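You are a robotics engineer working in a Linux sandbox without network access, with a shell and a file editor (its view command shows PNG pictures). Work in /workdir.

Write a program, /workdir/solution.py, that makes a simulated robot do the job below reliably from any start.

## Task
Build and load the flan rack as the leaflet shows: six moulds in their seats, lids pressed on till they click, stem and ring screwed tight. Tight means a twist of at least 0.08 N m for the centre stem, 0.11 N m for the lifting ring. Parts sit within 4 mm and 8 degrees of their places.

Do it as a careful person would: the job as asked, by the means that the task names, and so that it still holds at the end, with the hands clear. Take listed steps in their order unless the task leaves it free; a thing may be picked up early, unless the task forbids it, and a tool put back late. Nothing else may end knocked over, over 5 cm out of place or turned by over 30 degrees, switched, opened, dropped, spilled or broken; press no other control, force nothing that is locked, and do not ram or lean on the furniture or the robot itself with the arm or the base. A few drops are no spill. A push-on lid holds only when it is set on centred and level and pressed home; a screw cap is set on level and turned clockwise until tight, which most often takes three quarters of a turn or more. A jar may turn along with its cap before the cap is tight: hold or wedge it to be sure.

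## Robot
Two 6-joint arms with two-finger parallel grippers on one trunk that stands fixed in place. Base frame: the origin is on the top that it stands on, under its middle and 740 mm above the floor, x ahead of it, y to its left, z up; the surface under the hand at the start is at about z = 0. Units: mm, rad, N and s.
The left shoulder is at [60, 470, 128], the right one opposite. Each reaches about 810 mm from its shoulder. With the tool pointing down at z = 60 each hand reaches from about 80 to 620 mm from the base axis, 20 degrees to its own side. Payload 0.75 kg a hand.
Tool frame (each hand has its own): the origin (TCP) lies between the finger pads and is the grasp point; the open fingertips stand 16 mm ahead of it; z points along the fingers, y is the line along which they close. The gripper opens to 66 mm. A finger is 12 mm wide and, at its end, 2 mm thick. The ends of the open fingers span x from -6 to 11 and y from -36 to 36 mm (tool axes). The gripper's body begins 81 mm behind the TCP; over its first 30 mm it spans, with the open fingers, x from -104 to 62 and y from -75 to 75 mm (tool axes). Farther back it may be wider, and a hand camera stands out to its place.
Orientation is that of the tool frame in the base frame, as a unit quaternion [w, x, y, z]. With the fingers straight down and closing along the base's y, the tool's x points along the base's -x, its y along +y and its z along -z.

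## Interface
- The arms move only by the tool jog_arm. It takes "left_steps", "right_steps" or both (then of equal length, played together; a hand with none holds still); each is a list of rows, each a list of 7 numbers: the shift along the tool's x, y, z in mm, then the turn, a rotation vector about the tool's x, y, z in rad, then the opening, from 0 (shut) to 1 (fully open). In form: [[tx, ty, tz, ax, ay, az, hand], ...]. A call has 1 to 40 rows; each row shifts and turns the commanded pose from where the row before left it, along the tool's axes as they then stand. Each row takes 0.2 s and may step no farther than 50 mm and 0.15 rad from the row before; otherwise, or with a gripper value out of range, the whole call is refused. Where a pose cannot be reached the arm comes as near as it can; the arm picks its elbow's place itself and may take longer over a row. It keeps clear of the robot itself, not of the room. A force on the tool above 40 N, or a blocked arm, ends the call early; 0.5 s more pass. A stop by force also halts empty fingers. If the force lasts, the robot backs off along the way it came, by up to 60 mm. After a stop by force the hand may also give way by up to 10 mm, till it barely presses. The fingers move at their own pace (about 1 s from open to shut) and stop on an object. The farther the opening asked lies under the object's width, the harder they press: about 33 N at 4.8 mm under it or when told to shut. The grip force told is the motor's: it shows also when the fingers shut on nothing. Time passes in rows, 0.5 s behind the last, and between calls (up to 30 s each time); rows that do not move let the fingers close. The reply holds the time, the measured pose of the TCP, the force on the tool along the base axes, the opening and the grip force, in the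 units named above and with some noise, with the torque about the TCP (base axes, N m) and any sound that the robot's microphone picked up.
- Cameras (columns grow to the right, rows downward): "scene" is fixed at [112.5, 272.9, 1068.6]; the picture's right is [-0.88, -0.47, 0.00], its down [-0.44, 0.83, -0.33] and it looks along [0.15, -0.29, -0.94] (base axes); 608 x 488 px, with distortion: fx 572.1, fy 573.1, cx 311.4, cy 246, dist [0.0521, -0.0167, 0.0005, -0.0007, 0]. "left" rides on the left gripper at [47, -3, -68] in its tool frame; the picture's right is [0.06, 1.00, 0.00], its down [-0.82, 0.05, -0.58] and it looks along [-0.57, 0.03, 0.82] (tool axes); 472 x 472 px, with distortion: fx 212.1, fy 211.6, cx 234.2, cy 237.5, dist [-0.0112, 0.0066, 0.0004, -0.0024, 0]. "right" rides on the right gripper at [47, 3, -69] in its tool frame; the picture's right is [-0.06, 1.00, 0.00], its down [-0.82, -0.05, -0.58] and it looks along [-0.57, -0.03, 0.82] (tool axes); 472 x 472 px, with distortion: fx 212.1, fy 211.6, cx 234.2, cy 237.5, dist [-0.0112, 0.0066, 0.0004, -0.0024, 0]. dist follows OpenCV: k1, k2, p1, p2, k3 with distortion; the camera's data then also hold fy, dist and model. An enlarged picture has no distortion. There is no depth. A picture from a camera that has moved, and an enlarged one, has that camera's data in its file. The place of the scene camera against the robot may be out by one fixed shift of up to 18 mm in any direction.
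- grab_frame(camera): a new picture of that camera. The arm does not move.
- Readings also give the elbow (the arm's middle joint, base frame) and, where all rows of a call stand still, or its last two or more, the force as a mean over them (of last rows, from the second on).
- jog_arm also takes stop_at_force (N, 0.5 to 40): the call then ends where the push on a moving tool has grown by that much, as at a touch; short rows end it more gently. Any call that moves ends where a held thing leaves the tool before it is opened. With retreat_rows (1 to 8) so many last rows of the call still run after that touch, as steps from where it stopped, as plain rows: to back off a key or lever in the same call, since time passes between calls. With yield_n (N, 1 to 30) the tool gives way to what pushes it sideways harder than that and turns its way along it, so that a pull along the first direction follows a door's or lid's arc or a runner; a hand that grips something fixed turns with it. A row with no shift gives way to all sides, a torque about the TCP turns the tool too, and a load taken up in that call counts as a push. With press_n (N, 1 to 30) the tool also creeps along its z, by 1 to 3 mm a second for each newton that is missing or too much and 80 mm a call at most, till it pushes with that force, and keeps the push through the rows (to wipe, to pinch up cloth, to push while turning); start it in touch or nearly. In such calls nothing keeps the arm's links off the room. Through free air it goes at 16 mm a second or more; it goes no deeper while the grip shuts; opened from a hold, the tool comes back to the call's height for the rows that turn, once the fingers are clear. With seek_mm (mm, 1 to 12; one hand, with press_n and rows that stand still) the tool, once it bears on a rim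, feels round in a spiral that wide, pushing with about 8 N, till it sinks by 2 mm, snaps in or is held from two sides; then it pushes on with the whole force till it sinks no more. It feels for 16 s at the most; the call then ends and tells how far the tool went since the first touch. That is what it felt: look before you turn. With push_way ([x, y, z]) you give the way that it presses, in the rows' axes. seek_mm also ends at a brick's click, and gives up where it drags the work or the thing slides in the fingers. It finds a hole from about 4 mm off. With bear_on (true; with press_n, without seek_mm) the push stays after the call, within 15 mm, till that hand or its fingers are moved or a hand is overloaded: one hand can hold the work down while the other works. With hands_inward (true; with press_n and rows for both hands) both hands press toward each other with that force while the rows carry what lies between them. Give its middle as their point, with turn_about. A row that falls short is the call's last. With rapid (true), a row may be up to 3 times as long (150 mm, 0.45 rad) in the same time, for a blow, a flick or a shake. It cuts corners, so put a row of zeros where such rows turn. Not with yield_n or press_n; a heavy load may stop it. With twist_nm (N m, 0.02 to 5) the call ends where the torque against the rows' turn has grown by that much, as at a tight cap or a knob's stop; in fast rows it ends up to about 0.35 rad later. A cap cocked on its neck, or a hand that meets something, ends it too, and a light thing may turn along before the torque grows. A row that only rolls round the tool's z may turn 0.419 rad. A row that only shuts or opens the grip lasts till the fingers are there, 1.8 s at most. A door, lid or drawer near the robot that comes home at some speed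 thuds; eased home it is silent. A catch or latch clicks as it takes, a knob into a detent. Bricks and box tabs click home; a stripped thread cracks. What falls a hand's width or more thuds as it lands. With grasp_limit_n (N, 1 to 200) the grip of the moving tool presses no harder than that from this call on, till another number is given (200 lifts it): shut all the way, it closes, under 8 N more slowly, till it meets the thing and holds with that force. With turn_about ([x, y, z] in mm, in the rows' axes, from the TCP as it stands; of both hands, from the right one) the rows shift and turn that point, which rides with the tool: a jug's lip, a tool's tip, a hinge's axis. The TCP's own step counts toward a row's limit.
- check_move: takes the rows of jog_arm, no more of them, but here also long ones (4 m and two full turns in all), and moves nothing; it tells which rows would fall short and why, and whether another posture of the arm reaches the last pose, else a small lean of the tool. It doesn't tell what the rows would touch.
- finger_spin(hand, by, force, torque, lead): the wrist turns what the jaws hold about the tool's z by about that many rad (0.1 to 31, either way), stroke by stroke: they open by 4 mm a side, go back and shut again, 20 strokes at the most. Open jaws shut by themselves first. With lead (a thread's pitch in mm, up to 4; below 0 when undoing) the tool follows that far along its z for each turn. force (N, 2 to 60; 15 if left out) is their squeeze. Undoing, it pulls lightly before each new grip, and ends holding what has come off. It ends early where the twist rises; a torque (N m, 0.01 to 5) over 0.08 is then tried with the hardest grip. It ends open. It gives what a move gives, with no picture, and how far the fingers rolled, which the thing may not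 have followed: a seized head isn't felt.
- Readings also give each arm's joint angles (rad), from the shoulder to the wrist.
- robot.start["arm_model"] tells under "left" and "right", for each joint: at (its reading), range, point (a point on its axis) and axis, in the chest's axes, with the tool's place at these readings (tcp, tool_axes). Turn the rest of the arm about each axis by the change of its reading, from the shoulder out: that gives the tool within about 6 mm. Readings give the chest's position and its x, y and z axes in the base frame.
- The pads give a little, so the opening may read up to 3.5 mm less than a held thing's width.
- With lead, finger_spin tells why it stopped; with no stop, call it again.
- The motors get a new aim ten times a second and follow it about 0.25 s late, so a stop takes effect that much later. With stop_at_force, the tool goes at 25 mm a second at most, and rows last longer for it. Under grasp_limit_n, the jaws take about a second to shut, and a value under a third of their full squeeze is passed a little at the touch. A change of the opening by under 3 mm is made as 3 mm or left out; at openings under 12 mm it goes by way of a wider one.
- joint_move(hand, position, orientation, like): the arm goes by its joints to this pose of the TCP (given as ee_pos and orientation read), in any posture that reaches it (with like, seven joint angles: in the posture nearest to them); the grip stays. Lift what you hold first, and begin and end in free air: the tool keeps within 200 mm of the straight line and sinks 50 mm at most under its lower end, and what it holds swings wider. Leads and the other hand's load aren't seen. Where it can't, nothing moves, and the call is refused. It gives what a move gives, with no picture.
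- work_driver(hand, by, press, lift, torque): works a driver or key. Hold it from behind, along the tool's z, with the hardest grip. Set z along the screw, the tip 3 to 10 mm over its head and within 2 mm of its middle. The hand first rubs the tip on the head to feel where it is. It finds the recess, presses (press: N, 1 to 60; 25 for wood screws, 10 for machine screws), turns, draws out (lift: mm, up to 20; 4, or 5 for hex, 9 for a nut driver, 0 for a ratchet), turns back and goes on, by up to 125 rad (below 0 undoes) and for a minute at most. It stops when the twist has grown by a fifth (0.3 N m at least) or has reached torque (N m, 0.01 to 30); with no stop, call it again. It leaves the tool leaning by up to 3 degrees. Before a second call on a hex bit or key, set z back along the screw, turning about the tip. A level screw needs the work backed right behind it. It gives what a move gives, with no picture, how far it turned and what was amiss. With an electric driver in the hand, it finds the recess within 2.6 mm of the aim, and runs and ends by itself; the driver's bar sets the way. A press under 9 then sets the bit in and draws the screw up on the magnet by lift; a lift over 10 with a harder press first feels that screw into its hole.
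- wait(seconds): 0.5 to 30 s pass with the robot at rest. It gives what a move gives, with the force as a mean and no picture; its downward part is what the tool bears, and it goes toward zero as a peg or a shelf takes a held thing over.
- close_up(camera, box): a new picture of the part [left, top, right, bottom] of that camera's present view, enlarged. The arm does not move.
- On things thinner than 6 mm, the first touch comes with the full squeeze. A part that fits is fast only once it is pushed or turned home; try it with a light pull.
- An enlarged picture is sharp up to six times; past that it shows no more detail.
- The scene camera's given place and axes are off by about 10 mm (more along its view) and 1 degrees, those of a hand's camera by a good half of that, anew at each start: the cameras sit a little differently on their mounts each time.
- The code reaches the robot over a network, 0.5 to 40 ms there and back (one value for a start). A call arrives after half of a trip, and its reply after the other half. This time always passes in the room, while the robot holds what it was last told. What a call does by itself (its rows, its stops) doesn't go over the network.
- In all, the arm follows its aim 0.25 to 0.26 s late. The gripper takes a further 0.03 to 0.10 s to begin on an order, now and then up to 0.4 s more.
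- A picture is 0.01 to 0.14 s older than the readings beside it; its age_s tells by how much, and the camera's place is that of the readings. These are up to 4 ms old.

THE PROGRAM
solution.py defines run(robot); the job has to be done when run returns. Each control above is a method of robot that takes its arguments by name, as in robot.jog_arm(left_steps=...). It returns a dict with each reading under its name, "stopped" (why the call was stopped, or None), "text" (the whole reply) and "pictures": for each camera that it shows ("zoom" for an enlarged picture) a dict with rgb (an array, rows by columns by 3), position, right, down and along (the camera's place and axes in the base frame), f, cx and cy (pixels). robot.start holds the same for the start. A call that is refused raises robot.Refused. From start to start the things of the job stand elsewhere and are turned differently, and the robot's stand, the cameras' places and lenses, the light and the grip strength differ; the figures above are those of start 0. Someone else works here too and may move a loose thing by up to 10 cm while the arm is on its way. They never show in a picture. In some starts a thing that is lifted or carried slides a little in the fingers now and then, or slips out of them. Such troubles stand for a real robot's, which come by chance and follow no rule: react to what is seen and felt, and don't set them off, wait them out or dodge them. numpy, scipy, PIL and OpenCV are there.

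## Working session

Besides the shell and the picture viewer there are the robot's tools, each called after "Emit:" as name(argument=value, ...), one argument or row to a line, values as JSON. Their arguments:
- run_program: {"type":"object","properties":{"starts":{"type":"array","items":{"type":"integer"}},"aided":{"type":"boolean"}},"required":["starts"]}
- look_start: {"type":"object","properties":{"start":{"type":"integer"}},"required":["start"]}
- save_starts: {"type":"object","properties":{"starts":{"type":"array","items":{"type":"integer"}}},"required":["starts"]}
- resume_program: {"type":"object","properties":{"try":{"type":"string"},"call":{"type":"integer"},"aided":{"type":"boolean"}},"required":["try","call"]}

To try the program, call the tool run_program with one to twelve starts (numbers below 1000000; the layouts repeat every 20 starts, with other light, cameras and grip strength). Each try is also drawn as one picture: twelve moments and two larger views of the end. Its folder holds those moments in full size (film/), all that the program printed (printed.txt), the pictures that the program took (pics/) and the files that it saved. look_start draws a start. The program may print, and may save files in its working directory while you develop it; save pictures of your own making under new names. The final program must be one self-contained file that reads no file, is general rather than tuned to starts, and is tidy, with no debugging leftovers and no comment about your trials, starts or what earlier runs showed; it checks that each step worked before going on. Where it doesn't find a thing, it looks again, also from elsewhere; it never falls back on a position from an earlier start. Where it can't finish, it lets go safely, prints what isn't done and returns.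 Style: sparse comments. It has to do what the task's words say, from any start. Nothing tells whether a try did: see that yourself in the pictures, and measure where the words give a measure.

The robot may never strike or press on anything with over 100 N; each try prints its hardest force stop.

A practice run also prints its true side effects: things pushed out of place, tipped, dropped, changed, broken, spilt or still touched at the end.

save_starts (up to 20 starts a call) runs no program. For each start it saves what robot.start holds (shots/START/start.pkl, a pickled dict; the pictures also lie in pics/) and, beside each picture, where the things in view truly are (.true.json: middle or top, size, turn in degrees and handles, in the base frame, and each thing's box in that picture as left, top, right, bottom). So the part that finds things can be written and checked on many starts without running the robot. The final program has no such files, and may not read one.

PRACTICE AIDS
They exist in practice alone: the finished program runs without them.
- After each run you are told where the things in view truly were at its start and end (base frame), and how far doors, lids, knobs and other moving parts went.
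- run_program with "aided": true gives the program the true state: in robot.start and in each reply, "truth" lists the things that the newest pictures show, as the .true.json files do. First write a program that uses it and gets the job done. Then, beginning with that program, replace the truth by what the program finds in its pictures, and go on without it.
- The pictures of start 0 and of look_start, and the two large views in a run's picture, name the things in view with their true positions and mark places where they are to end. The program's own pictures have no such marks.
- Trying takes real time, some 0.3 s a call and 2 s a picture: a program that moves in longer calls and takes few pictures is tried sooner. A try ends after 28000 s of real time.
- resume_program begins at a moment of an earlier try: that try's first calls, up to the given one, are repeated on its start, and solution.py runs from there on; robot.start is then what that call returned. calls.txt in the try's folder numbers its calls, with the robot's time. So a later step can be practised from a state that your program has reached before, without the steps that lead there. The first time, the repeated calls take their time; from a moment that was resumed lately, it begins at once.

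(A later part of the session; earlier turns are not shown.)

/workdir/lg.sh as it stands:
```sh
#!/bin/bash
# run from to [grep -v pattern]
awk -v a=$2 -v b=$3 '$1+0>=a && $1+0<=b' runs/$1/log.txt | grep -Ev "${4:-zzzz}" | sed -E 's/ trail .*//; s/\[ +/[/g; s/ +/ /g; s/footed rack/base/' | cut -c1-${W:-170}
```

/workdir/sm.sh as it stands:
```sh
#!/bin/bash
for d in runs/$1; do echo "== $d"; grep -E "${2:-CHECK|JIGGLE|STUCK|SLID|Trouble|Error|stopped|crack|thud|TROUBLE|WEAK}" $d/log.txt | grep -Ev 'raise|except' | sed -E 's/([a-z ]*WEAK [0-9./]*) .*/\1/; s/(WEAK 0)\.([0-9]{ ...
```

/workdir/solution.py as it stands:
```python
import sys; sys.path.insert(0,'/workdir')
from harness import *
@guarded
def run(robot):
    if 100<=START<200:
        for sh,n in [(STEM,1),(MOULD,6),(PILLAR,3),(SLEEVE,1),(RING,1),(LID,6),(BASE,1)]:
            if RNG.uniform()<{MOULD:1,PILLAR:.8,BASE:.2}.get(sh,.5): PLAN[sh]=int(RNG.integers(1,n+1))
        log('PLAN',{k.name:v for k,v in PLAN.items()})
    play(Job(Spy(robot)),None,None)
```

Emit:
run_program(
  starts=[226,224,236,232,239,221,238,225,233,220,230,231],
)

```text
start 226: the program ran to its end; ended at 1553 s after 973 calls; force stops 0; side effects: none; picture: runs/032_start226/film.png
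truly, at the start (base frame, mm): footed flan rack middle [286.0, 25.0, 15.0], turned -76.0 degrees; pillar middle [285.0, 240.0, 47.0], turned -90.0 degrees; pillar middle [375.0, 240.0, 47.0], turned -90.0 degrees; pillar middle [465.0, 240.0, 47.0], turned -90.0 degrees; upper flan rack middle [468.0, -61.0, 20.0], turned -88.0 degrees; flan mould middle [280.0, 415.0, 28.0], turned -90.0 degrees; flan mould middle [298.0, 341.0, 28.0], turned -104.0 degrees; flan mould middle [375.0, 415.0, 28.0], turned -90.0 degrees; flan mould middle [375.0, 327.0, 28.0], turned -90.0 degrees; flan mould middle [470.0, 415.0, 28.0], turned -90.0 degrees; flan mould middle [470.0, 327.0, 28.0], turned -90.0 degrees; stem sleeve middle [422.0, -226.0, 25.0], turned -151.0 degrees; mould lid middle [271.0, -303.0, 19.0], turned -89.0 degrees; mould lid middle [271.0, -423.0, 19.0], turned -115.0 degrees; mould lid middle [438.0, -314.0, 19.0], turned -91.0 degrees; mould lid middle [407.0, -402.0, 19.0], turned 157.0 degrees
truly, at the end (base frame, mm): footed flan rack middle [208.0, -8.0, 15.0], turned -31.0 degrees; pillar middle [139.0, -6.0, 54.0], turned -20.0 degrees; pillar middle [242.0, -68.0, 54.0], turned -164.0 degrees; upper flan rack middle [209.0, -8.0, 96.0], turned -31.0 degrees; flan mould middle [187.0, 34.0, 108.0], turned -167.0 degrees; flan mould middle [255.0, -9.0, 108.0], turned 46.0 degrees; stem sleeve middle [209.0, -8.0, 125.0], turned -120.0 degrees; mould lid middle [255.0, -9.0, 134.0], turned 22.0 degrees; mould lid middle [185.0, -47.0, 134.0], turned -156.0 degrees; mould lid middle [187.0, 34.0, 134.0], turned 150.0 degrees; lifting ring middle [208.0, -8.0, 168.0], turned 166.0 degrees; flan rack board middle [366.0, -309.0, 9.0], turned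 -89.0 degrees; flan rack board middle [375.0, 335.0, 4.0], turned -90.0 degrees; cork trivet middle [467.0, -61.0, 4.0], turned -88.0 degrees
the lid is not where it was: looking again
DONE

start 224: the program ran to its end; ended at 1481 s after 940 calls; force stops 0; side effects: none; picture: runs/032_start224/film.png
truly, at the start (base frame, mm): footed flan rack middle [264.0, 147.0, 15.0], turned -82.0 degrees; pillar middle [235.0, 290.0, 47.0], turned -90.0 degrees; pillar middle [325.0, 290.0, 47.0], turned -90.0 degrees; upper flan rack middle [374.0, -40.0, 20.0], turned -85.0 degrees; flan mould middle [212.0, 451.0, 28.0], turned 175.0 degrees; flan mould middle [230.0, 377.0, 28.0], turned -90.0 degrees; flan mould middle [325.0, 465.0, 28.0], turned -90.0 degrees; flan mould middle [325.0, 377.0, 28.0], turned -90.0 degrees; flan mould middle [420.0, 465.0, 28.0], turned -90.0 degrees; flan mould middle [420.0, 377.0, 28.0], turned -90.0 degrees; stem sleeve middle [447.0, -324.0, 25.0], turned -130.0 degrees; mould lid middle [252.0, -256.0, 19.0], turned -91.0 degrees; mould lid middle [250.0, -346.0, 19.0], turned -91.0 degrees; mould lid middle [347.0, -258.0, 19.0], turned -91.0 degrees; mould lid middle [338.0, -381.0, 19.0], turned 25.0 degrees; mould lid middle [442.0, -261.0, 19.0], turned -91.0 degrees
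truly, at the end (base frame, mm): footed flan rack middle [186.0, -1.0, 15.0], turned -31.0 degrees; pillar middle [117.0, 0.0, 54.0], turned -136.0 degrees; pillar middle [220.0, -61.0, 54.0], turned 120.0 degrees; upper flan rack middle [186.0, -1.0, 96.0], turned -31.0 degrees; flan mould middle [164.0, 38.0, 108.0], turned 101.0 degrees; flan mould middle [232.0, -2.0, 108.0], turned 89.0 degrees; stem sleeve middle [186.0, -1.0, 125.0], turned -57.0 degrees; mould lid middle [163.0, -41.0, 134.0], turned 101.0 degrees; mould lid middle [164.0, 38.0, 134.0], turned 33.0 degrees; mould lid middle [232.0, -2.0, 134.0], turned -178.0 degrees; lifting ring middle [186.0, -1.0, 168.0], turned -171.0 degrees; flan rack board middle [347.0, -266.0, 9.0], turned -91.0 degrees; flan rack board middle [325.0, 385.0, 4.0], turned -90.0 degrees; cork trivet middle [374.0, -40.0, 4.0], turned -85.0 degrees; yellow t-shirt middle [612.0, 482.0, 36.0], its own corners (two of the hem, then the upper outer ends) [[533.0, 477.0, 5.0], [605.0, 486.0, 5.0], [661.0, 383.0, 5.0], [558.0, 559.0, 5.0]], the middle of its top edge [695.0, 459.0, 9.0], 20% lying open
DONE

start 236: the program ran to its end; ended at 1533 s after 929 calls; force stops 0; side effects: none; picture: runs/032_start236/film.png
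truly, at the start (base frame, mm): footed flan rack middle [317.0, 90.0, 15.0], turned -90.0 degrees; pillar middle [285.0, 240.0, 47.0], turned -90.0 degrees; pillar middle [375.0, 240.0, 47.0], turned -90.0 degrees; pillar middle [465.0, 240.0, 47.0], turned -90.0 degrees; upper flan rack middle [460.0, -80.0, 20.0], turned -90.0 degrees; flan mould middle [280.0, 415.0, 28.0], turned -90.0 degrees; flan mould middle [266.0, 341.0, 28.0], turned -65.0 degrees; flan mould middle [375.0, 415.0, 28.0], turned -90.0 degrees; flan mould middle [375.0, 327.0, 28.0], turned -90.0 degrees; flan mould middle [470.0, 415.0, 28.0], turned -90.0 degrees; flan mould middle [470.0, 327.0, 28.0], turned -90.0 degrees; stem sleeve middle [452.0, -214.0, 25.0], turned -133.0 degrees; mould lid middle [325.0, -206.0, 19.0], turned 172.0 degrees; mould lid middle [276.0, -427.0, 17.0], turned 99.0 degrees; mould lid middle [377.0, -299.0, 19.0], turned -93.0 degrees; mould lid middle [373.0, -388.0, 19.0], turned -93.0 degrees
truly, at the end (base frame, mm): footed flan rack middle [208.0, -3.0, 15.0], turned -31.0 degrees; pillar middle [243.0, 56.0, 54.0], turned 165.0 degrees; pillar middle [139.0, -2.0, 54.0], turned -135.0 degrees; pillar middle [241.0, -63.0, 54.0], turned -106.0 degrees; upper flan rack middle [208.0, -4.0, 96.0], turned -31.0 degrees; flan mould middle [186.0, 38.0, 108.0], turned -150.0 degrees; flan mould middle [186.0, 37.0, 36.0], turned -142.0 degrees; flan mould middle [184.0, -43.0, 36.0], turned -45.0 degrees; flan mould middle [254.0, -6.0, 108.0], turned 45.0 degrees; flan mould middle [255.0, -3.0, 36.0], turned -1.0 degrees; stem sleeve middle [208.0, -3.0, 125.0], turned -90.0 degrees; mould lid middle [184.0, -43.0, 134.0], turned 157.0 degrees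; mould lid middle [254.0, -6.0, 134.0], turned -68.0 degrees; mould lid middle [186.0, 38.0, 134.0], turned 88.0 degrees; lifting ring middle [208.0, -3.0, 168.0], turned 173.0 degrees; flan rack board middle [377.0, -307.0, 9.0], turned -93.0 degrees
the stem slipped: looking again
the lid doesn't go into its place: looking again
DONE

start 232: the program ran to its end; ended at 1091 s after 688 calls; force stops 1, the hardest at 40 N; side effects: fl rack is still touched; picture: runs/032_start232/film.png
truly, at the start (base frame, mm): footed flan rack middle [223.0, 84.0, 15.0], turned -8.0 degrees; pillar middle [235.0, 240.0, 47.0], turned -90.0 degrees; pillar middle [325.0, 240.0, 47.0], turned -90.0 degrees; pillar middle [415.0, 240.0, 47.0], turned -90.0 degrees; upper flan rack middle [419.0, -40.0, 20.0], turned -94.0 degrees; flan mould middle [230.0, 415.0, 28.0], turned -90.0 degrees; flan mould middle [245.0, 311.0, 28.0], turned 175.0 degrees; flan mould middle [325.0, 415.0, 28.0], turned -90.0 degrees; flan mould middle [325.0, 327.0, 28.0], turned -90.0 degrees; flan mould middle [420.0, 415.0, 28.0], turned -90.0 degrees; flan mould middle [420.0, 327.0, 28.0], turned -90.0 degrees; stem sleeve middle [496.0, -207.0, 9.0], turned 92.0 degrees; mould lid middle [235.0, -296.0, 19.0], turned -123.0 degrees; mould lid middle [230.0, -397.0, 19.0], turned -90.0 degrees; mould lid middle [325.0, -307.0, 19.0], turned -90.0 degrees; mould lid middle [348.0, -398.0, 19.0], turned 165.0 degrees
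truly, at the end (base frame, mm): footed flan rack middle [216.0, -2.0, 15.0], turned -29.0 degrees; pillar middle [249.0, 58.0, 55.0], turned 165.0 degrees; pillar middle [147.0, -4.0, 55.0], turned 5.0 degrees; pillar middle [252.0, -61.0, 55.0], turned -29.0 degrees; upper flan rack middle [421.0, -44.0, 20.0], turned -90.0 degrees; flan mould middle [230.0, 415.0, 28.0], turned -90.0 degrees; flan mould middle [325.0, 415.0, 28.0], turned -90.0 degrees; flan mould middle [420.0, 415.0, 28.0], turned -90.0 degrees; stem sleeve middle [496.0, -207.0, 9.0], turned 92.0 degrees; mould lid middle [192.0, 37.0, 62.0], turned 178.0 degrees; mould lid middle [230.0, -397.0, 19.0], turned -90.0 degrees; mould lid middle [263.0, -3.0, 62.0], turned 105.0 degrees; mould lid middle [348.0, -398.0, 19.0], turned 165.0 degrees; mould lid middle [194.0, -43.0, 62.0], turned 125.0 degrees; mould lid middle [458.0, -434.0, 16.0], turned -152.0 degrees; centre stem middle [216.0, -2.0, 85.0], turned -58.0 degrees
the upper rack doesn't go into its place: looking again
the upper rack doesn't come down on the table: looking again
the upper rack doesn't come down on the table: looking again
the upper rack doesn't come down on the table: looking again
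the upper rack doesn't come down on the table: looking again
the upper rack doesn't come down on the table: looking again
core.Trouble: the upper rack doesn't come down on the table

start 239: the program ran to its end; ended at 957 s after 555 calls; force stops 0; side effects: fl leaflet is still touched; ts basin is still touched; picture: runs/032_start239/film.png
truly, at the start (base frame, mm): footed flan rack middle [212.0, -35.0, 15.0], turned 103.0 degrees; pillar middle [234.0, 275.0, 47.0], turned -90.0 degrees; pillar middle [324.0, 275.0, 47.0], turned -90.0 degrees; pillar middle [414.0, 274.0, 47.0], turned -90.0 degrees; upper flan rack middle [423.0, -45.0, 20.0], turned -90.0 degrees; flan mould middle [230.0, 450.0, 28.0], turned -90.0 degrees; flan mould middle [229.0, 362.0, 28.0], turned -90.0 degrees; flan mould middle [325.0, 450.0, 28.0], turned -90.0 degrees; flan mould middle [324.0, 362.0, 28.0], turned -90.0 degrees; flan mould middle [420.0, 449.0, 28.0], turned -90.0 degrees; flan mould middle [419.0, 361.0, 28.0], turned -90.0 degrees; stem sleeve middle [297.0, -183.0, 25.0], turned 8.0 degrees; mould lid middle [242.0, -262.0, 19.0], turned 26.0 degrees; mould lid middle [256.0, -395.0, 17.0], turned -2.0 degrees; mould lid middle [329.0, -261.0, 19.0], turned -90.0 degrees; mould lid middle [329.0, -351.0, 19.0], turned -90.0 degrees
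truly, at the end (base frame, mm): footed flan rack middle [227.0, 5.0, 15.0], turned 90.0 degrees; pillar middle [261.0, 64.0, 55.0], turned 163.0 degrees; pillar middle [377.0, 78.0, 7.0], turned 117.0 degrees; pillar middle [158.0, 5.0, 55.0], turned -137.0 degrees; upper flan rack middle [423.0, -45.0, 20.0], turned -90.0 degrees; flan mould middle [230.0, 450.0, 28.0], turned -90.0 degrees; flan mould middle [204.0, 44.0, 36.0], turned -135.0 degrees; flan mould middle [325.0, 450.0, 28.0], turned -90.0 degrees; flan mould middle [205.0, -36.0, 36.0], turned -31.0 degrees; flan mould middle [420.0, 449.0, 28.0], turned -90.0 degrees; flan mould middle [275.0, 5.0, 36.0], turned 14.0 degrees; stem sleeve middle [297.0, -183.0, 25.0], turned 8.0 degrees; mould lid middle [205.0, -36.0, 62.0], turned 70.0 degrees; mould lid middle [256.0, -395.0, 17.0], turned -2.0 degrees; mould lid middle [204.0, 44.0, 62.0], turned -165.0 degrees; mould lid middle [329.0, -351.0, 19.0], turned -90.0 degrees
the footed rack is not where it was: looking again
the stem has turned in the fingers: looking again
the stem has turned in the fingers: looking again
the fingers missed the pillar: looking again
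the fingers missed the pillar: looking again
the fingers missed the pillar: looking again
the fingers missed the pillar: looking again
the pillar is not where it was: looking again
the fingers missed the pillar: looking again
core.Trouble: the fingers missed the pillar

start 221: the program ran to its end; ended at 1825 s after 1129 calls; force stops 1, the hardest at 40 N; side effects: none; picture: runs/032_start221/film.png
truly, at the start (base frame, mm): footed flan rack middle [228.0, 24.0, 15.0], turned 170.0 degrees; pillar middle [225.0, 229.0, 47.0], turned -91.0 degrees; pillar middle [315.0, 228.0, 47.0], turned -91.0 degrees; pillar middle [405.0, 227.0, 47.0], turned -91.0 degrees; upper flan rack middle [424.0, -6.0, 20.0], turned -90.0 degrees; flan mould middle [222.0, 404.0, 28.0], turned -91.0 degrees; flan mould middle [221.0, 316.0, 28.0], turned -91.0 degrees; flan mould middle [317.0, 403.0, 28.0], turned -91.0 degrees; flan mould middle [316.0, 315.0, 28.0], turned -91.0 degrees; flan mould middle [412.0, 402.0, 28.0], turned -91.0 degrees; flan mould middle [411.0, 314.0, 28.0], turned -91.0 degrees; stem sleeve middle [316.0, -195.0, 9.0], turned 171.0 degrees; mould lid middle [253.0, -325.0, 19.0], turned -95.0 degrees; mould lid middle [246.0, -415.0, 19.0], turned -95.0 degrees; mould lid middle [348.0, -333.0, 19.0], turned -95.0 degrees; mould lid middle [341.0, -422.0, 19.0], turned -95.0 degrees
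truly, at the end (base frame, mm): footed flan rack middle [228.0, 9.0, 15.0], turned -149.0 degrees; pillar middle [261.0, 70.0, 54.0], turned 178.0 degrees; pillar middle [159.0, 7.0, 54.0], turned -138.0 degrees; pillar middle [264.0, -50.0, 54.0], turned -76.0 degrees; upper flan rack middle [229.0, 9.0, 96.0], turned -28.0 degrees; flan mould middle [203.0, 48.0, 108.0], turned -130.0 degrees; flan mould middle [275.0, 10.0, 108.0], turned 59.0 degrees; stem sleeve middle [229.0, 9.0, 125.0], turned 151.0 degrees; mould lid middle [207.0, -32.0, 62.0], turned 116.0 degrees; mould lid middle [207.0, -31.0, 134.0], turned -125.0 degrees; mould lid middle [203.0, 48.0, 134.0], turned -151.0 degrees; mould lid middle [275.0, 10.0, 134.0], turned 93.0 degrees; lifting ring middle [228.0, 9.0, 168.0], turned 143.0 degrees; flan rack board middle [347.0, -341.0, 9.0], turned -95.0 degrees; flan rack board middle [316.0, 323.0, 4.0], turned -91.0 degrees; cork trivet middle [411.0, -66.0, 4.0], turned -90.0 degrees
the left arm can't get there: looking again
the left arm can't get there: looking again
the lid has turned in the fingers: looking again
the right arm can't get there: looking again
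DONE

start 238: the program ran to its end; ended at 1440 s after 898 calls; force stops 0; side effects: none; picture: runs/032_start238/film.png
truly, at the start (base frame, mm): footed flan rack middle [361.0, 100.0, 15.0], turned 86.0 degrees; pillar middle [285.0, 240.0, 47.0], turned -90.0 degrees; pillar middle [375.0, 240.0, 47.0], turned -90.0 degrees; pillar middle [465.0, 240.0, 47.0], turned -90.0 degrees; upper flan rack middle [460.0, -80.0, 20.0], turned -90.0 degrees; flan mould middle [296.0, 415.0, 28.0], turned 41.0 degrees; flan mould middle [262.0, 326.0, 28.0], turned -75.0 degrees; flan mould middle [375.0, 415.0, 28.0], turned -90.0 degrees; flan mould middle [375.0, 327.0, 28.0], turned -90.0 degrees; flan mould middle [470.0, 415.0, 28.0], turned -90.0 degrees; flan mould middle [470.0, 327.0, 28.0], turned -90.0 degrees; stem sleeve middle [366.0, -174.0, 9.0], turned 4.0 degrees; mould lid middle [280.0, -307.0, 19.0], turned -90.0 degrees; mould lid middle [278.0, -447.0, 16.0], turned 23.0 degrees; mould lid middle [375.0, -307.0, 19.0], turned -90.0 degrees; mould lid middle [375.0, -397.0, 19.0], turned -90.0 degrees
truly, at the end (base frame, mm): footed flan rack middle [223.0, -2.0, 15.0], turned 90.0 degrees; pillar middle [258.0, 57.0, 55.0], turned 165.0 degrees; pillar middle [154.0, -2.0, 54.0], turned -149.0 degrees; pillar middle [257.0, -62.0, 54.0], turned -89.0 degrees; upper flan rack middle [223.0, -3.0, 96.0], turned -30.0 degrees; flan mould middle [200.0, 36.0, 108.0], turned -19.0 degrees; flan mould middle [200.0, -44.0, 108.0], turned -106.0 degrees; flan mould middle [269.0, -4.0, 108.0], turned 45.0 degrees; stem sleeve middle [223.0, -2.0, 125.0], turned 147.0 degrees; mould lid middle [200.0, 36.0, 134.0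], turned 113.0 degrees; mould lid middle [269.0, -4.0, 134.0], turned 33.0 degrees; mould lid middle [200.0, -44.0, 134.0], turned -112.0 degrees; lifting ring middle [223.0, -2.0, 168.0], turned 62.0 degrees; flan rack board middle [375.0, -315.0, 9.0], turned -90.0 degrees; flan rack board middle [375.0, 335.0, 4.0], turned -90.0 degrees; cork trivet middle [461.0, -80.0, 4.0], turned -90.0 degrees
DONE

start 225: the program ran to its end; ended at 1736 s after 1075 calls; force stops 0; side effects: none; picture: runs/032_start225/film.png
truly, at the start (base frame, mm): footed flan rack middle [225.0, 83.0, 15.0], turned -177.0 degrees; pillar middle [230.0, 277.0, 47.0], turned -92.0 degrees; pillar middle [320.0, 275.0, 47.0], turned -92.0 degrees; pillar middle [410.0, 272.0, 47.0], turned -92.0 degrees; upper flan rack middle [415.0, 7.0, 20.0], turned -93.0 degrees; flan mould middle [230.0, 452.0, 28.0], turned -92.0 degrees; flan mould middle [227.0, 364.0, 28.0], turned -92.0 degrees; flan mould middle [325.0, 450.0, 28.0], turned -92.0 degrees; flan mould middle [322.0, 362.0, 28.0], turned -92.0 degrees; flan mould middle [420.0, 447.0, 28.0], turned -92.0 degrees; flan mould middle [417.0, 359.0, 28.0], turned -92.0 degrees; stem sleeve middle [299.0, -191.0, 25.0], turned -117.0 degrees; mould lid middle [230.0, -278.0, 19.0], turned -86.0 degrees; mould lid middle [235.0, -368.0, 19.0], turned -86.0 degrees; mould lid middle [324.0, -272.0, 19.0], turned -86.0 degrees; mould lid middle [401.0, -360.0, 19.0], turned -87.0 degrees
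truly, at the end (base frame, mm): footed flan rack middle [204.0, -5.0, 15.0], turned -151.0 degrees; pillar middle [239.0, 54.0, 54.0], turned 164.0 degrees; pillar middle [135.0, -4.0, 54.0], turned -2.0 degrees; pillar middle [237.0, -65.0, 54.0], turned -62.0 degrees; upper flan rack middle [204.0, -4.0, 96.0], turned -31.0 degrees; flan mould middle [182.0, 37.0, 108.0], turned -152.0 degrees; flan mould middle [250.0, -5.0, 108.0], turned 21.0 degrees; stem sleeve middle [203.0, -5.0, 125.0], turned -110.0 degrees; mould lid middle [181.0, -45.0, 62.0], turned -43.0 degrees; mould lid middle [181.0, -44.0, 134.0], turned 18.0 degrees; mould lid middle [250.0, -5.0, 134.0], turned -14.0 degrees; mould lid middle [182.0, 37.0, 134.0], turned 38.0 degrees; lifting ring middle [204.0, -5.0, 168.0], turned 50.0 degrees; flan rack board middle [325.0, -280.0, 9.0], turned -86.0 degrees; flan rack board middle [323.0, 370.0, 4.0], turned -92.0 degrees; cork trivet middle [416.0, 6.0, 4.0], turned -93.0 degrees
the mould is not where it was: looking again
DONE

start 233: the program ran to its end; ended at 1561 s after 969 calls; force stops 0; side effects: none; picture: runs/032_start233/film.png
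truly, at the start (base frame, mm): footed flan rack middle [222.0, 44.0, 15.0], turned -6.0 degrees; pillar middle [237.0, 240.0, 47.0], turned -92.0 degrees; pillar middle [327.0, 237.0, 47.0], turned -92.0 degrees; pillar middle [417.0, 234.0, 47.0], turned -92.0 degrees; upper flan rack middle [418.0, -62.0, 20.0], turned -94.0 degrees; flan mould middle [238.0, 415.0, 28.0], turned -92.0 degrees; flan mould middle [232.0, 314.0, 28.0], turned -175.0 degrees; flan mould middle [333.0, 412.0, 28.0], turned -92.0 degrees; flan mould middle [330.0, 324.0, 28.0], turned -92.0 degrees; flan mould middle [428.0, 409.0, 28.0], turned -92.0 degrees; flan mould middle [481.0, 203.0, 24.0], turned 180.0 degrees; stem sleeve middle [399.0, -186.0, 17.0], turned 116.0 degrees; mould lid middle [221.0, -312.0, 19.0], turned 118.0 degrees; mould lid middle [230.0, -397.0, 19.0], turned -90.0 degrees; mould lid middle [415.0, -308.0, 19.0], turned 56.0 degrees; mould lid middle [348.0, -421.0, 19.0], turned -53.0 degrees
truly, at the end (base frame, mm): footed flan rack middle [220.0, -1.0, 15.0], turned -30.0 degrees; pillar middle [255.0, 58.0, 54.0], turned 163.0 degrees; pillar middle [151.0, -1.0, 54.0], turned -2.0 degrees; pillar middle [253.0, -61.0, 54.0], turned -48.0 degrees; upper flan rack middle [220.0, -2.0, 96.0], turned -30.0 degrees; flan mould middle [197.0, 38.0, 108.0], turned -153.0 degrees; flan mould middle [197.0, 38.0, 36.0], turned 159.0 degrees; flan mould middle [195.0, -42.0, 108.0], turned 116.0 degrees; flan mould middle [266.0, -3.0, 108.0], turned -167.0 degrees; flan mould middle [197.0, -42.0, 36.0], turned -150.0 degrees; stem sleeve middle [220.0, -2.0, 125.0], turned 156.0 degrees; mould lid middle [197.0, -42.0, 62.0], turned 163.0 degrees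; mould lid middle [197.0, 38.0, 134.0], turned 5.0 degrees; mould lid middle [266.0, -2.0, 62.0], turned -142.0 degrees; mould lid middle [266.0, -3.0, 134.0], turned 36.0 degrees; mould lid middle [197.0, 38.0, 62.0], turned 127.0 degrees
the left arm was stopped: stopped in row 6 (left hand): the held thing left the tool; the commanded pose is now the measured one: looking again
DONE

start 220: the program ran to its end; ended at 1492 s after 916 calls; force stops 0; side effects: none; picture: runs/032_start220/film.png
truly, at the start (base frame, mm): footed flan rack middle [307.0, 53.0, 15.0], turned 88.0 degrees; pillar middle [285.0, 190.0, 47.0], turned -90.0 degrees; pillar middle [375.0, 190.0, 47.0], turned -90.0 degrees; pillar middle [465.0, 190.0, 47.0], turned -90.0 degrees; upper flan rack middle [402.0, -151.0, 20.0], turned -96.0 degrees; flan mould middle [280.0, 365.0, 28.0], turned -90.0 degrees; flan mould middle [264.0, 267.0, 28.0], turned 45.0 degrees; flan mould middle [375.0, 365.0, 28.0], turned -90.0 degrees; flan mould middle [375.0, 277.0, 28.0], turned -90.0 degrees; flan mould middle [470.0, 365.0, 28.0], turned -90.0 degrees; flan mould middle [470.0, 277.0, 28.0], turned -90.0 degrees; stem sleeve middle [374.0, -266.0, 25.0], turned -169.0 degrees; mould lid middle [302.0, -377.0, 19.0], turned -87.0 degrees; mould lid middle [306.0, -467.0, 19.0], turned -87.0 degrees; mould lid middle [381.0, -329.0, 19.0], turned 86.0 degrees; mould lid middle [401.0, -463.0, 19.0], turned -87.0 degrees
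truly, at the end (base frame, mm): footed flan rack middle [213.0, -4.0, 15.0], turned 90.0 degrees; pillar middle [247.0, 56.0, 54.0], turned 166.0 degrees; pillar middle [144.0, -3.0, 54.0], turned 1.0 degrees; pillar middle [247.0, -64.0, 54.0], turned 0.0 degrees; upper flan rack middle [213.0, -4.0, 96.0], turned -30.0 degrees; flan mould middle [259.0, -4.0, 108.0], turned 44.0 degrees; flan mould middle [190.0, 36.0, 108.0], turned -149.0 degrees; stem sleeve middle [213.0, -4.0, 125.0], turned -127.0 degrees; mould lid middle [260.0, -5.0, 62.0], turned 75.0 degrees; mould lid middle [189.0, 36.0, 62.0], turned 168.0 degrees; mould lid middle [189.0, -43.0, 62.0], turned 130.0 degrees; mould lid middle [190.0, 36.0, 134.0], turned -132.0 degrees; mould lid middle [259.0, -4.0, 134.0], turned -116.0 degrees; mould lid middle [190.0, -43.0, 134.0], turned -45.0 degrees; centre stem middle [213.0, -4.0, 85.0], turned -42.0 degrees; lifting ring middle [213.0, -4.0, 168.0], turned 52.0 degrees
the mould is not where it was: looking again
DONE

start 230: the program ran to its end; ended at 1601 s after 996 calls; force stops 0; side effects: none; picture: runs/032_start230/film.png
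truly, at the start (base frame, mm): footed flan rack middle [216.0, 108.0, 15.0], turned -2.0 degrees; pillar middle [235.0, 290.0, 47.0], turned -90.0 degrees; pillar middle [325.0, 290.0, 47.0], turned -90.0 degrees; pillar middle [415.0, 290.0, 47.0], turned -90.0 degrees; upper flan rack middle [406.0, 7.0, 20.0], turned -94.0 degrees; flan mould middle [230.0, 465.0, 28.0], turned -90.0 degrees; flan mould middle [248.0, 397.0, 28.0], turned -7.0 degrees; flan mould middle [325.0, 465.0, 28.0], turned -90.0 degrees; flan mould middle [325.0, 377.0, 28.0], turned -90.0 degrees; flan mould middle [420.0, 465.0, 28.0], turned -90.0 degrees; flan mould middle [420.0, 377.0, 28.0], turned -90.0 degrees; mould lid middle [231.0, -258.0, 19.0], turned -88.0 degrees; mould lid middle [235.0, -348.0, 19.0], turned -88.0 degrees; mould lid middle [326.0, -254.0, 19.0], turned -88.0 degrees; mould lid middle [339.0, -392.0, 16.0], turned 120.0 degrees; mould lid middle [448.0, -260.0, 19.0], turned -119.0 degrees
truly, at the end (base frame, mm): footed flan rack middle [208.0, 0.0, 15.0], turned -30.0 degrees; pillar middle [243.0, 59.0, 55.0], turned 165.0 degrees; pillar middle [139.0, 0.0, 54.0], turned -1.0 degrees; pillar middle [243.0, -60.0, 54.0], turned -61.0 degrees; upper flan rack middle [209.0, 0.0, 96.0], turned -30.0 degrees; flan mould middle [255.0, 1.0, 108.0], turned 29.0 degrees; flan mould middle [186.0, 40.0, 108.0], turned -91.0 degrees; stem sleeve middle [208.0, 0.0, 125.0], turned 143.0 degrees; mould lid middle [256.0, -2.0, 62.0], turned 175.0 degrees; mould lid middle [186.0, -40.0, 134.0], turned -139.0 degrees; mould lid middle [186.0, 40.0, 134.0], turned -32.0 degrees; mould lid middle [255.0, 1.0, 134.0], turned 7.0 degrees; lifting ring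 middle [208.0, 0.0, 168.0], turned 34.0 degrees; flan rack board middle [326.0, -262.0, 9.0], turned -88.0 degrees; flan rack board middle [325.0, 385.0, 4.0], turned -90.0 degrees; cork trivet middle [406.0, 7.0, 4.0], turned -94.0 degrees
DONE

start 231: the program ran to its end; ended at 1475 s after 884 calls; force stops 0; side effects: none; picture: runs/032_start231/film.png
truly, at the start (base frame, mm): footed flan rack middle [239.0, 85.0, 15.0], turned -91.0 degrees; pillar middle [235.0, 290.0, 47.0], turned -90.0 degrees; pillar middle [325.0, 290.0, 47.0], turned -90.0 degrees; pillar middle [415.0, 290.0, 47.0], turned -90.0 degrees; upper flan rack middle [410.0, -30.0, 20.0], turned -90.0 degrees; flan mould middle [236.0, 473.0, 28.0], turned -4.0 degrees; flan mould middle [230.0, 377.0, 28.0], turned -90.0 degrees; flan mould middle [325.0, 465.0, 28.0], turned -90.0 degrees; flan mould middle [325.0, 377.0, 28.0], turned -90.0 degrees; flan mould middle [420.0, 465.0, 28.0], turned -90.0 degrees; flan mould middle [420.0, 377.0, 28.0], turned -90.0 degrees; stem sleeve middle [467.0, -127.0, 9.0], turned -3.0 degrees; mould lid middle [64.0, -191.0, 11.0], turned -91.0 degrees; mould lid middle [239.0, -339.0, 19.0], turned -92.0 degrees; mould lid middle [375.0, -260.0, 19.0], turned 155.0 degrees; mould lid middle [328.0, -362.0, 19.0], turned 50.0 degrees
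truly, at the end (base frame, mm): footed flan rack middle [215.0, -5.0, 15.0], turned -151.0 degrees; pillar middle [248.0, -65.0, 54.0], turned 58.0 degrees; pillar middle [146.0, -4.0, 54.0], turned -15.0 degrees; upper flan rack middle [215.0, -6.0, 96.0], turned -31.0 degrees; flan mould middle [192.0, 34.0, 108.0], turned -78.0 degrees; flan mould middle [261.0, -8.0, 108.0], turned 28.0 degrees; stem sleeve middle [215.0, -6.0, 125.0], turned 126.0 degrees; mould lid middle [190.0, -46.0, 134.0], turned 12.0 degrees; mould lid middle [261.0, -8.0, 134.0], turned 110.0 degrees; mould lid middle [192.0, 34.0, 134.0], turned -139.0 degrees; lifting ring middle [215.0, -5.0, 168.0], turned 43.0 degrees; flan rack board middle [325.0, 385.0, 4.0], turned -90.0 degrees; flan rack board middle [344.0, -261.0, 9.0], turned -93.0 degrees; cork trivet middle [410.0, -30.0, 4.0], turned -90.0 degrees; yellow t-shirt middle [608.0, 485.0, 36.0], its own corners (two of the hem, then the upper outer ends) [[529.0, 480.0, 5.0], [601.0, 489.0, 5.0], [657.0, 386.0, 5.0], [553.0, 561.0, 5.0]], the middle of its top edge [691.0, 463.0, 9.0], 20% lying open; washing basin middle [605.0, 475.0, 30.0], turned -90.0 degrees
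DONE
```

```bash
cd /workdir; ls runs | tail -13 | tr '\n' ' '; ./sm.sh 032_start232 'TROUBLE|CHECK|STUCK|JIGGLE' | cut -c1-900; n=$(grep "CHECKPOINT check " runs/032_start232/log.txt | awk '{print $1}'); W=150 ./lg.sh 032_start232 $n $((n+32)) "stands"
```

```text
031_start226 032_start220 032_start221 032_start224 032_start225 032_start226 032_start230 032_start231 032_start232 032_start233 032_start236 032_start238 032_start239 == runs/032_start232
 117 <prepare>156; 137 <centre>185; 222 <stem>355; 290 <moulds>472; 367 <lids>586; 444 <pillars>701; 447 <check>709; 472 STUCK upper rack [-2.6 -1.0 58.6]; 482 STUCK upper rack [2.1 0.2 58.2]; 526 JIGGLE 9.7; 527 JIGGLE 9.8; 528 JIGGLE 9.7; 529 JIGGLE 9.5; 530 JIGGLE 9.4; 531 JIGGLE 8.8; 532 STUCK upper rack [-2.9 1.4 8.7]; 545 STUCK upper rack [0.6 0.7 58.5]; 558 STUCK upper rack [0.7 -1.5 69.6]; 570 STUCK upper rack [-0.1 -0.2 58.6]; 578 STUCK upper rack [-0.1 0.8 58.5]; 588 STUCK upper rack [-0.7 -0.9 58.6]; 599 STUCK upper rack [-0.0 0.9 58.7]; 612 STUCK upper rack [0.6 0.5 58.5]; 625 STUCK upper rack [2.0 -1.6 69.6]; 638 STUCK upper rack [-3.4 -0.9 58.3]; 640 TROUBLE Trouble("the upper rack doesn't go into its place"); 648 TROUBLE Trouble("the upper rack doesn't come down on the table"); 656 TROUBLE Trouble("the upper rack doesn't come down on the table"); 664 TROUBLE Trouble("the u
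 447 CHECKPOINT check t=709
 448 travel left [240.0 340.0 215.0] t180.0 y0 miss [-0.8 1.9 0.1] room 30 t=713
 449 travel right [207.3 -43.7 181.7] t164.0 y72 miss [6.9 -4.3 1.1] room 30 t=716
 450 refit base 0.47/272 [215.2 0.8 0.8] t0.0 y60 moved [0.5 0.8 0.3] [0.0 0.0 0.1]
 451 travel right [418.5 -33.7 77.8] t179.6 y-21 miss [4.0 3.8 7.3] room 30 t=720
 452 refit upper rack 0.66/703 [413.2 -41.2 2.4] t1.3 y-4 moved [-4.1 -5.5 -7.9] [-1.2 1.0 0.1]
 453 lower right [414.8 -38.7 48.8] miss [-1.4 -2.2 -14.0] [-0.9 1.5 -0.1]
 454 refit upper rack WEAK 0.30/606 [417.6 -38.8 4.9] t3.7 y-1 moved [4.4 2.5 2.5] [1.7 -4.3 3.2]
 455 lower right [417.4 -36.9 27.5] miss [-2.1 0.6 8.0] [0.1 0.1 0.3]
 456 lower right [417.4 -36.9 27.5] miss [-0.5 1.3 2.9] [0.4 -0.2 0.2]
 457 lower right [417.4 -36.9 27.5] miss [-0.5 -0.1 3.2] [0.1 -0.1 -0.2]
 458 lower right [417.4 -36.9 27.5] miss [-0.3 -0.2 3.1] [0.3 -0.2 -0.0]
 460 lift right [0.0 0.0 34.0] miss [-0.2 -1.0 -17.3]
 461 held upper rack SLID 0.63/555 pad [3.7 -0.2 7.9] axis [-2.1 -0.8] moved [0.6 -0.1 -5.2] [-0.8 1.7 1.5] open 21.1
 461 yaw 0.0 8.879721918962154
 462 travel right [213.1 3.5 207.4] t177.7 y78 miss [5.5 -4.8 -20.7] room 11 t=741
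 463 held upper rack 0.61/575 pad [3.8 -0.2 8.1] axis [-2.0 -0.5] moved [0.2 -0.1 0.2] [0.2 -0.1 -3.1] open 21.0
 464 lower right [213.2 3.8 193.6] miss [2.9 1.4 -16.1] [-1.4 0.3 -0.5]
 465 held upper rack 0.62/575 pad [3.8 -0.2 8.1] axis [-2.0 -0.5] moved [0.0 0.0 -0.0] [0.0 -0.0 -0.0] open 21.0
 466 lower right [213.2 3.8 169.6] miss [1.8 0.1 -5.6] [-0.3 0.1 -0.2]
 467 lower right [213.2 3.8 169.6] miss [0.7 -0.3 -3.4] [-0.4 0.1 0.2]
 468 lower right [213.2 3.8 169.6] miss [0.6 0.3 0.1] [-0.1 0.1 0.2]
 468 offset 2 [0.5 -0.4 64.1] [0.0 0.0 0.0]
 469 sink 51.1 45.3 7.1 0
 470 sink 45.3 45.4 7 0
 471 sink 45.4 45.6 2.5 3
 472 sink 45.6 45.6 2.5 6
 472 STUCK upper rack [-2.6 -1.0 58.6]
 474 lift right [0.0 0.0 29.6] miss [-0.5 -0.3 1.9]
 475 held upper rack 0.61/575 pad [3.8 -0.2 8.1] axis [-1.9 -0.4] moved [-0.0 -0.0 -0.0] [0.0 -0.1 -0.2] open 21.0
 476 lower right [213.8 5.9 169.6] miss [-1.4 -1.4 8.6] [1.1 -0.2 -0.1]
 477 lower right [213.8 5.9 169.6] miss [-1.7 0.3 4.6] [0.4 -0.2 -0.2]
 478 lower right [213.8 5.9 169.6] miss [0.1 -0.0 -0.2] [-0.2 0.1 -0.2]
 478 offset 2 [2.0 0.4 63.8] [2.1 0.5 0.0]
 479 sink 50.8 45.1 6.8 0
```

```bash
cd /workdir; for d in runs/031_* runs/032_* runs/030_*; do echo "$d $(stat -c %y $d/solution.py | cut -c12-19) $(ls -tr $d/pics | head -1 | xargs -I{} stat -c %y $d/pics/{} | cut -c12-19) $(stat -c %y $d/film.png | cut -c12-19) $( [ -f $d/ck_prepare.pkl ] && stat -c %y $d/ck_prepare.pkl | cut -c12-19)  $( [ -f $d/log.txt ] && stat -c %y $d/log.txt | cut -c12-19)"; done; uptime
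```

```text
runs/031_start224 03:47:45 00:00:00 00:00:00   
runs/031_start226 03:47:45 00:00:00 00:00:00   
runs/032_start220 04:48:26 00:00:00 00:00:00 04:52:51  05:28:35
runs/032_start221 04:48:28 00:00:00 00:00:00 04:53:26  05:41:03
runs/032_start224 04:49:31 00:00:00 00:00:00 04:54:28  05:30:19
runs/032_start225 04:48:54 00:00:00 00:00:00 04:54:23  05:37:20
runs/032_start226 04:48:54 00:00:00 00:00:00 04:53:51  05:33:28
runs/032_start230 04:48:57 00:00:00 00:00:00 04:54:14  05:33:39
runs/032_start231 04:48:57 00:00:00 00:00:00 04:54:08  05:27:48
runs/032_start232 04:48:28 00:00:00 00:00:00 04:53:08  05:18:45
runs/032_start233 04:49:27 00:00:00 00:00:00 04:54:39  05:34:59
runs/032_start236 04:48:26 00:00:00 00:00:00 04:53:24  05:30:20
runs/032_start238 04:49:34 00:00:00 00:00:00 04:54:23  05:27:32
runs/032_start239 04:49:35 00:00:00 00:00:00 04:54:32  05:11:58
runs/030_start121 01:49:55 00:00:00 00:00:00 01:54:39  02:37:50
runs/030_start123 01:49:55 00:00:00 00:00:00 01:54:53  03:09:37
runs/030_start125 01:49:12 00:00:00 00:00:00 01:53:57  03:01:43
runs/030_start127 01:49:11 00:00:00 00:00:00 01:53:13  02:57:27
runs/030_start130 01:49:53 00:00:00 00:00:00 01:54:34  02:47:54
runs/030_start133 01:49:34 00:00:00 00:00:00 01:54:14  02:42:15
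runs/030_start201 01:49:52 00:00:00 00:00:00 01:54:51  02:34:57
runs/030_start204 01:49:12 00:00:00 00:00:00 01:53:48  02:42:26
runs/030_start209 01:49:32 00:00:00 00:00:00 01:54:25  02:41:48
runs/030_start212 01:49:31 00:00:00 00:00:00 01:54:00  02:31:26
runs/030_start216 01:49:12 00:00:00 00:00:00 01:53:53  02:42:20
runs/030_start219 01:49:32 00:00:00 00:00:00 01:54:53  03:08:52
 11:44:28 up 1 day,  3:57,  0 users,  load average: 0.32, 0.07, 0.02
```

```bash
cd /workdir; W=140 ./lg.sh 032_start232 483 660 "stands|lower|lift|held|sink|jog_arm" | head -50; W=150 ./lg.sh 032_start232 640 648 "stands|jog_arm"; ./sm.sh 032_start239 'TROUBLE|CHECK' | cut -c1-700
```

```text
 488 offset 2 [-0.3 0.1 61.1] [-0.1 0.6 0.0]
 526 JIGGLE 9.777938583529263
 527 JIGGLE 9.862046393277765
 528 JIGGLE 9.710103433363841
 529 JIGGLE 9.575913235722808
 530 JIGGLE 9.404556867855106
 531 JIGGLE 8.825107726675526
 532 STUCK upper rack [-2.9 1.4 8.7]
 542 offset 6 [0.7 0.9 58.3] [1.5 -0.4 0.0]
 545 STUCK upper rack [0.6 0.7 58.5]
 555 offset 6 [0.4 -1.4 69.5] [0.5 -0.7 0.0]
 558 STUCK upper rack [0.7 -1.5 69.6]
 566 offset 4 [0.3 0.1 63.3] [-0.1 0.0 0.0]
 570 STUCK upper rack [-0.1 -0.2 58.6]
 574 offset 0 [0.2 1.0 64.3] [-0.1 1.6 0.0]
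 578 STUCK upper rack [-0.1 0.8 58.5]
 584 offset 2 [-0.5 -0.9 63.5] [-0.6 -1.6 0.0]
 588 STUCK upper rack [-0.7 -0.9 58.6]
 595 offset 3 [-0.1 1.1 64.6] [-0.4 2.0 0.0]
 599 STUCK upper rack [-0.0 0.9 58.7]
 609 offset 6 [0.7 0.7 58.2] [1.5 -0.9 0.0]
 612 STUCK upper rack [0.6 0.5 58.5]
 622 offset 6 [1.1 -2.0 69.1] [1.8 -0.9 0.0]
 625 STUCK upper rack [2.0 -1.6 69.6]
 635 offset 6 [-3.4 -0.8 58.1] [-1.5 -2.2 0.0]
 638 STUCK upper rack [-3.4 -0.9 58.3]
 640 TROUBLE Trouble("the upper rack doesn't go into its place")
 643 travel right [418.2 -35.9 60.6] t174.8 y-14 miss [-0.3 -1.7 1.4] room 30 t=1017
 648 TROUBLE Trouble("the upper rack doesn't come down on the table")
 651 travel right [418.2 -35.9 60.6] t174.8 y-14 miss [1.5 -1.5 1.9] room 30 t=1030
 656 TROUBLE Trouble("the upper rack doesn't come down on the table")
 659 travel right [418.2 -35.9 60.6] t174.8 y-14 miss [-0.6 1.2 1.5] room 29 t=1043
 640 lift right [0.0 0.0 29.8] miss [3.7 -1.7 -4.7]
 640 TROUBLE Trouble("the upper rack doesn't go into its place")
 642 lift right [0.0 0.0 44.9] miss [3.2 -1.5 -5.9]
 643 travel right [418.2 -35.9 60.6] t174.8 y-14 miss [-0.3 -1.7 1.4] room 30 t=1017
 644 lower right [418.2 -35.9 42.6] miss [1.1 -1.7 -0.0] [0.1 0.3 -0.2]
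 645 lower right [418.2 -35.9 27.6] miss [3.3 -0.5 6.9] [0.4 -0.3 -0.2]
 646 sink 12.9 12.7 9.0 0
 647 sink 12.7 12.7 2.5 3
 648 sink 12.7 12.8 2.5 6
 648 TROUBLE Trouble("the upper rack doesn't come down on the table")
== runs/032_start239
 117 <prepare>169; 119 TROUBLE Trouble('the footed rack is not where it was'); 146 <centre>206; 159 TROUBLE Trouble('the stem has turned in the fingers'); 165 TROUBLE Trouble('the stem has turned in the fingers'); 244 <stem>404; 312 <moulds>526; 402 <lids>659; 462 TROUBLE Trouble('the fingers missed the pillar'); 475 TROUBLE Trouble('the fingers missed the pillar'); 487 TROUBLE Trouble('the fingers missed the pillar'); 500 TROUBLE Trouble('the fingers missed the pillar'); 509 TROUBLE Trouble('the pillar is not where it was'); 542 TROUBLE Trouble('the fingers missed the pillar'); 555 TROUBLE Trouble('the fingers missed the pillar');
```

```bash
cd /workdir; grep -A10 "survey left" runs/032_start239/log.txt | grep pillar | head -3; W=150 ./lg.sh 032_start239 448 478 "stands|jog_arm.*stops so" | head -42;  W=150 ./lg.sh 032_start239 538 555 "stands|jog_arm.*stops so" | head -20
```

```text
      pillar [228.4 269.6   7.6] t0.1 y-0 
      pillar [408.7 265.5   7.8] t0.2 y-0 
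      pillar [541.9 203.1   8.1] t3.8 y1
 448 sink 10.6 7.2 7 0
 449 sink 7.2 3.8 2.5 3
 450 sink 3.8 0.3 7 0
 453 lift left [0.2 -0.1 30.0] miss [-0.7 0.4 1.1]
 454 refit base 0.39/186 [216.9 -1.6 1.3] t0.0 y59 moved [0.3 -0.2 0.8] [0.0 0.0 -0.0]
 454 refit pillar 0.67/114 [147.3 -0.8 15.9] t0.2 y-46 moved [-0.6 -0.3 -1.4] [0.1 -0.2 -0.0]
 454 seated pillar [-0.6 0.3 -1.4] 0.232916148588552
 455 travel left [543.1 201.9 120.0] t153.8 y-61 miss [0.6 -0.2 8.2] room 24 t=746
 456 refit pillar 0.33/168 [535.3 197.3 7.2] t3.0 y1 moved [-6.6 -5.8 -0.9] [-3.2 0.8 0.7]
 457 lower left [537.4 199.8 98.1] miss [0.1 -0.1 7.5] [-1.6 0.0 0.4]
 458 refit pillar WEAK 0.30/165 [533.8 198.9 4.6] t1.9 y1 moved [-1.5 1.6 -2.6] [-0.5 -1.2 0.1]
 459 lower left [534.5 202.0 71.5] miss [-1.2 -2.0 0.8] [-0.0 -0.1 -0.2]
 460 lower left [534.5 202.0 71.5] miss [-0.8 -0.4 -0.7] [0.3 0.0 -0.0]
 462 TROUBLE Trouble('the fingers missed the pillar')
 465 lift left [0.0 0.0 70.0] miss [0.8 -0.4 -4.7]
 466 travel left [211.6 41.8 183.6] t164.0 y-72 miss [-1.4 4.6 -0.9] room 30 t=764
 467 refit base 0.39/377 [217.3 -1.3 1.2] t0.0 y59 moved [0.5 0.2 0.7] [-0.0 0.0 0.0]
 468 travel left [536.4 200.1 116.8] t171.6 y58 miss [-4.2 -2.4 1.1] room 20 t=770
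 469 refit pillar WEAK 0.30/168 [539.9 194.8 5.6] t2.7 y1 moved [6.0 -4.2 1.0] [-2.0 -1.2 0.3]
 470 lower left [541.1 198.3 96.8] miss [0.9 -0.6 -0.4] [-0.2 -0.1 -0.0]
 471 refit pillar WEAK 0.31/167 [539.0 194.7 3.9] t2.4 y1 moved [-0.8 -0.1 -1.6] [1.3 1.4 -0.3]
 472 lower left [541.9 196.7 71.1] miss [1.0 0.9 -0.0] [-0.2 0.1 -0.1]
 473 lower left [541.9 196.7 71.1] miss [-0.3 0.9 -1.4] [0.2 0.0 0.0]
 475 TROUBLE Trouble('the fingers missed the pillar')
 478 lift left [0.0 0.0 70.0] miss [-0.1 -0.2 2.1]
 538 refit pillar WEAK 0.31/146 [534.9 181.4 11.9] t85.8 y176 moved [0.0 -0.6 1.2] [-2.1 0.1 -0.1]
 539 lower left [539.5 245.9 22.6] miss [0.7 -3.0 3.1] [-0.2 -0.2 -0.5]
 540 lower left [539.5 245.9 22.6] miss [-0.0 -0.6 0.0] [-0.1 -0.0 0.2]
 542 TROUBLE Trouble('the fingers missed the pillar')
 545 lift left [0.0 0.0 70.0] miss [0.9 1.5 -6.5]
 546 travel left [212.0 42.1 183.5] t164.0 y-72 miss [-0.8 5.2 -1.4] room 30 t=935
 547 refit base 0.41/372 [217.4 -1.2 1.2] t0.0 y59 moved [0.1 0.0 0.7] [-0.0 0.0 -0.1]
 548 travel left [539.1 241.9 70.6] t144.2 y-94 miss [0.9 -2.5 6.1] room 5 t=946
 549 refit pillar WEAK 0.27/166 [547.9 178.3 14.0] t86.8 y174 moved [13.0 -3.1 2.2] [-1.0 -0.0 -2.0]
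 550 lower left [554.1 238.9 50.7] miss [0.2 0.8 -1.4] [0.3 0.1 0.1]
 551 refit pillar WEAK 0.28/167 [552.8 176.3 16.9] t85.1 y175 moved [4.9 -1.9 2.9] [1.7 0.1 0.9]
 552 lower left [558.1 236.6 31.4] miss [0.3 0.5 3.7] [-0.6 -0.2 0.1]
 553 lower left [558.1 236.6 31.4] miss [0.2 0.7 1.2] [0.1 -0.2 -0.3]
 555 TROUBLE Trouble('the fingers missed the pillar')
 555 Traceback (most recent call last):
```

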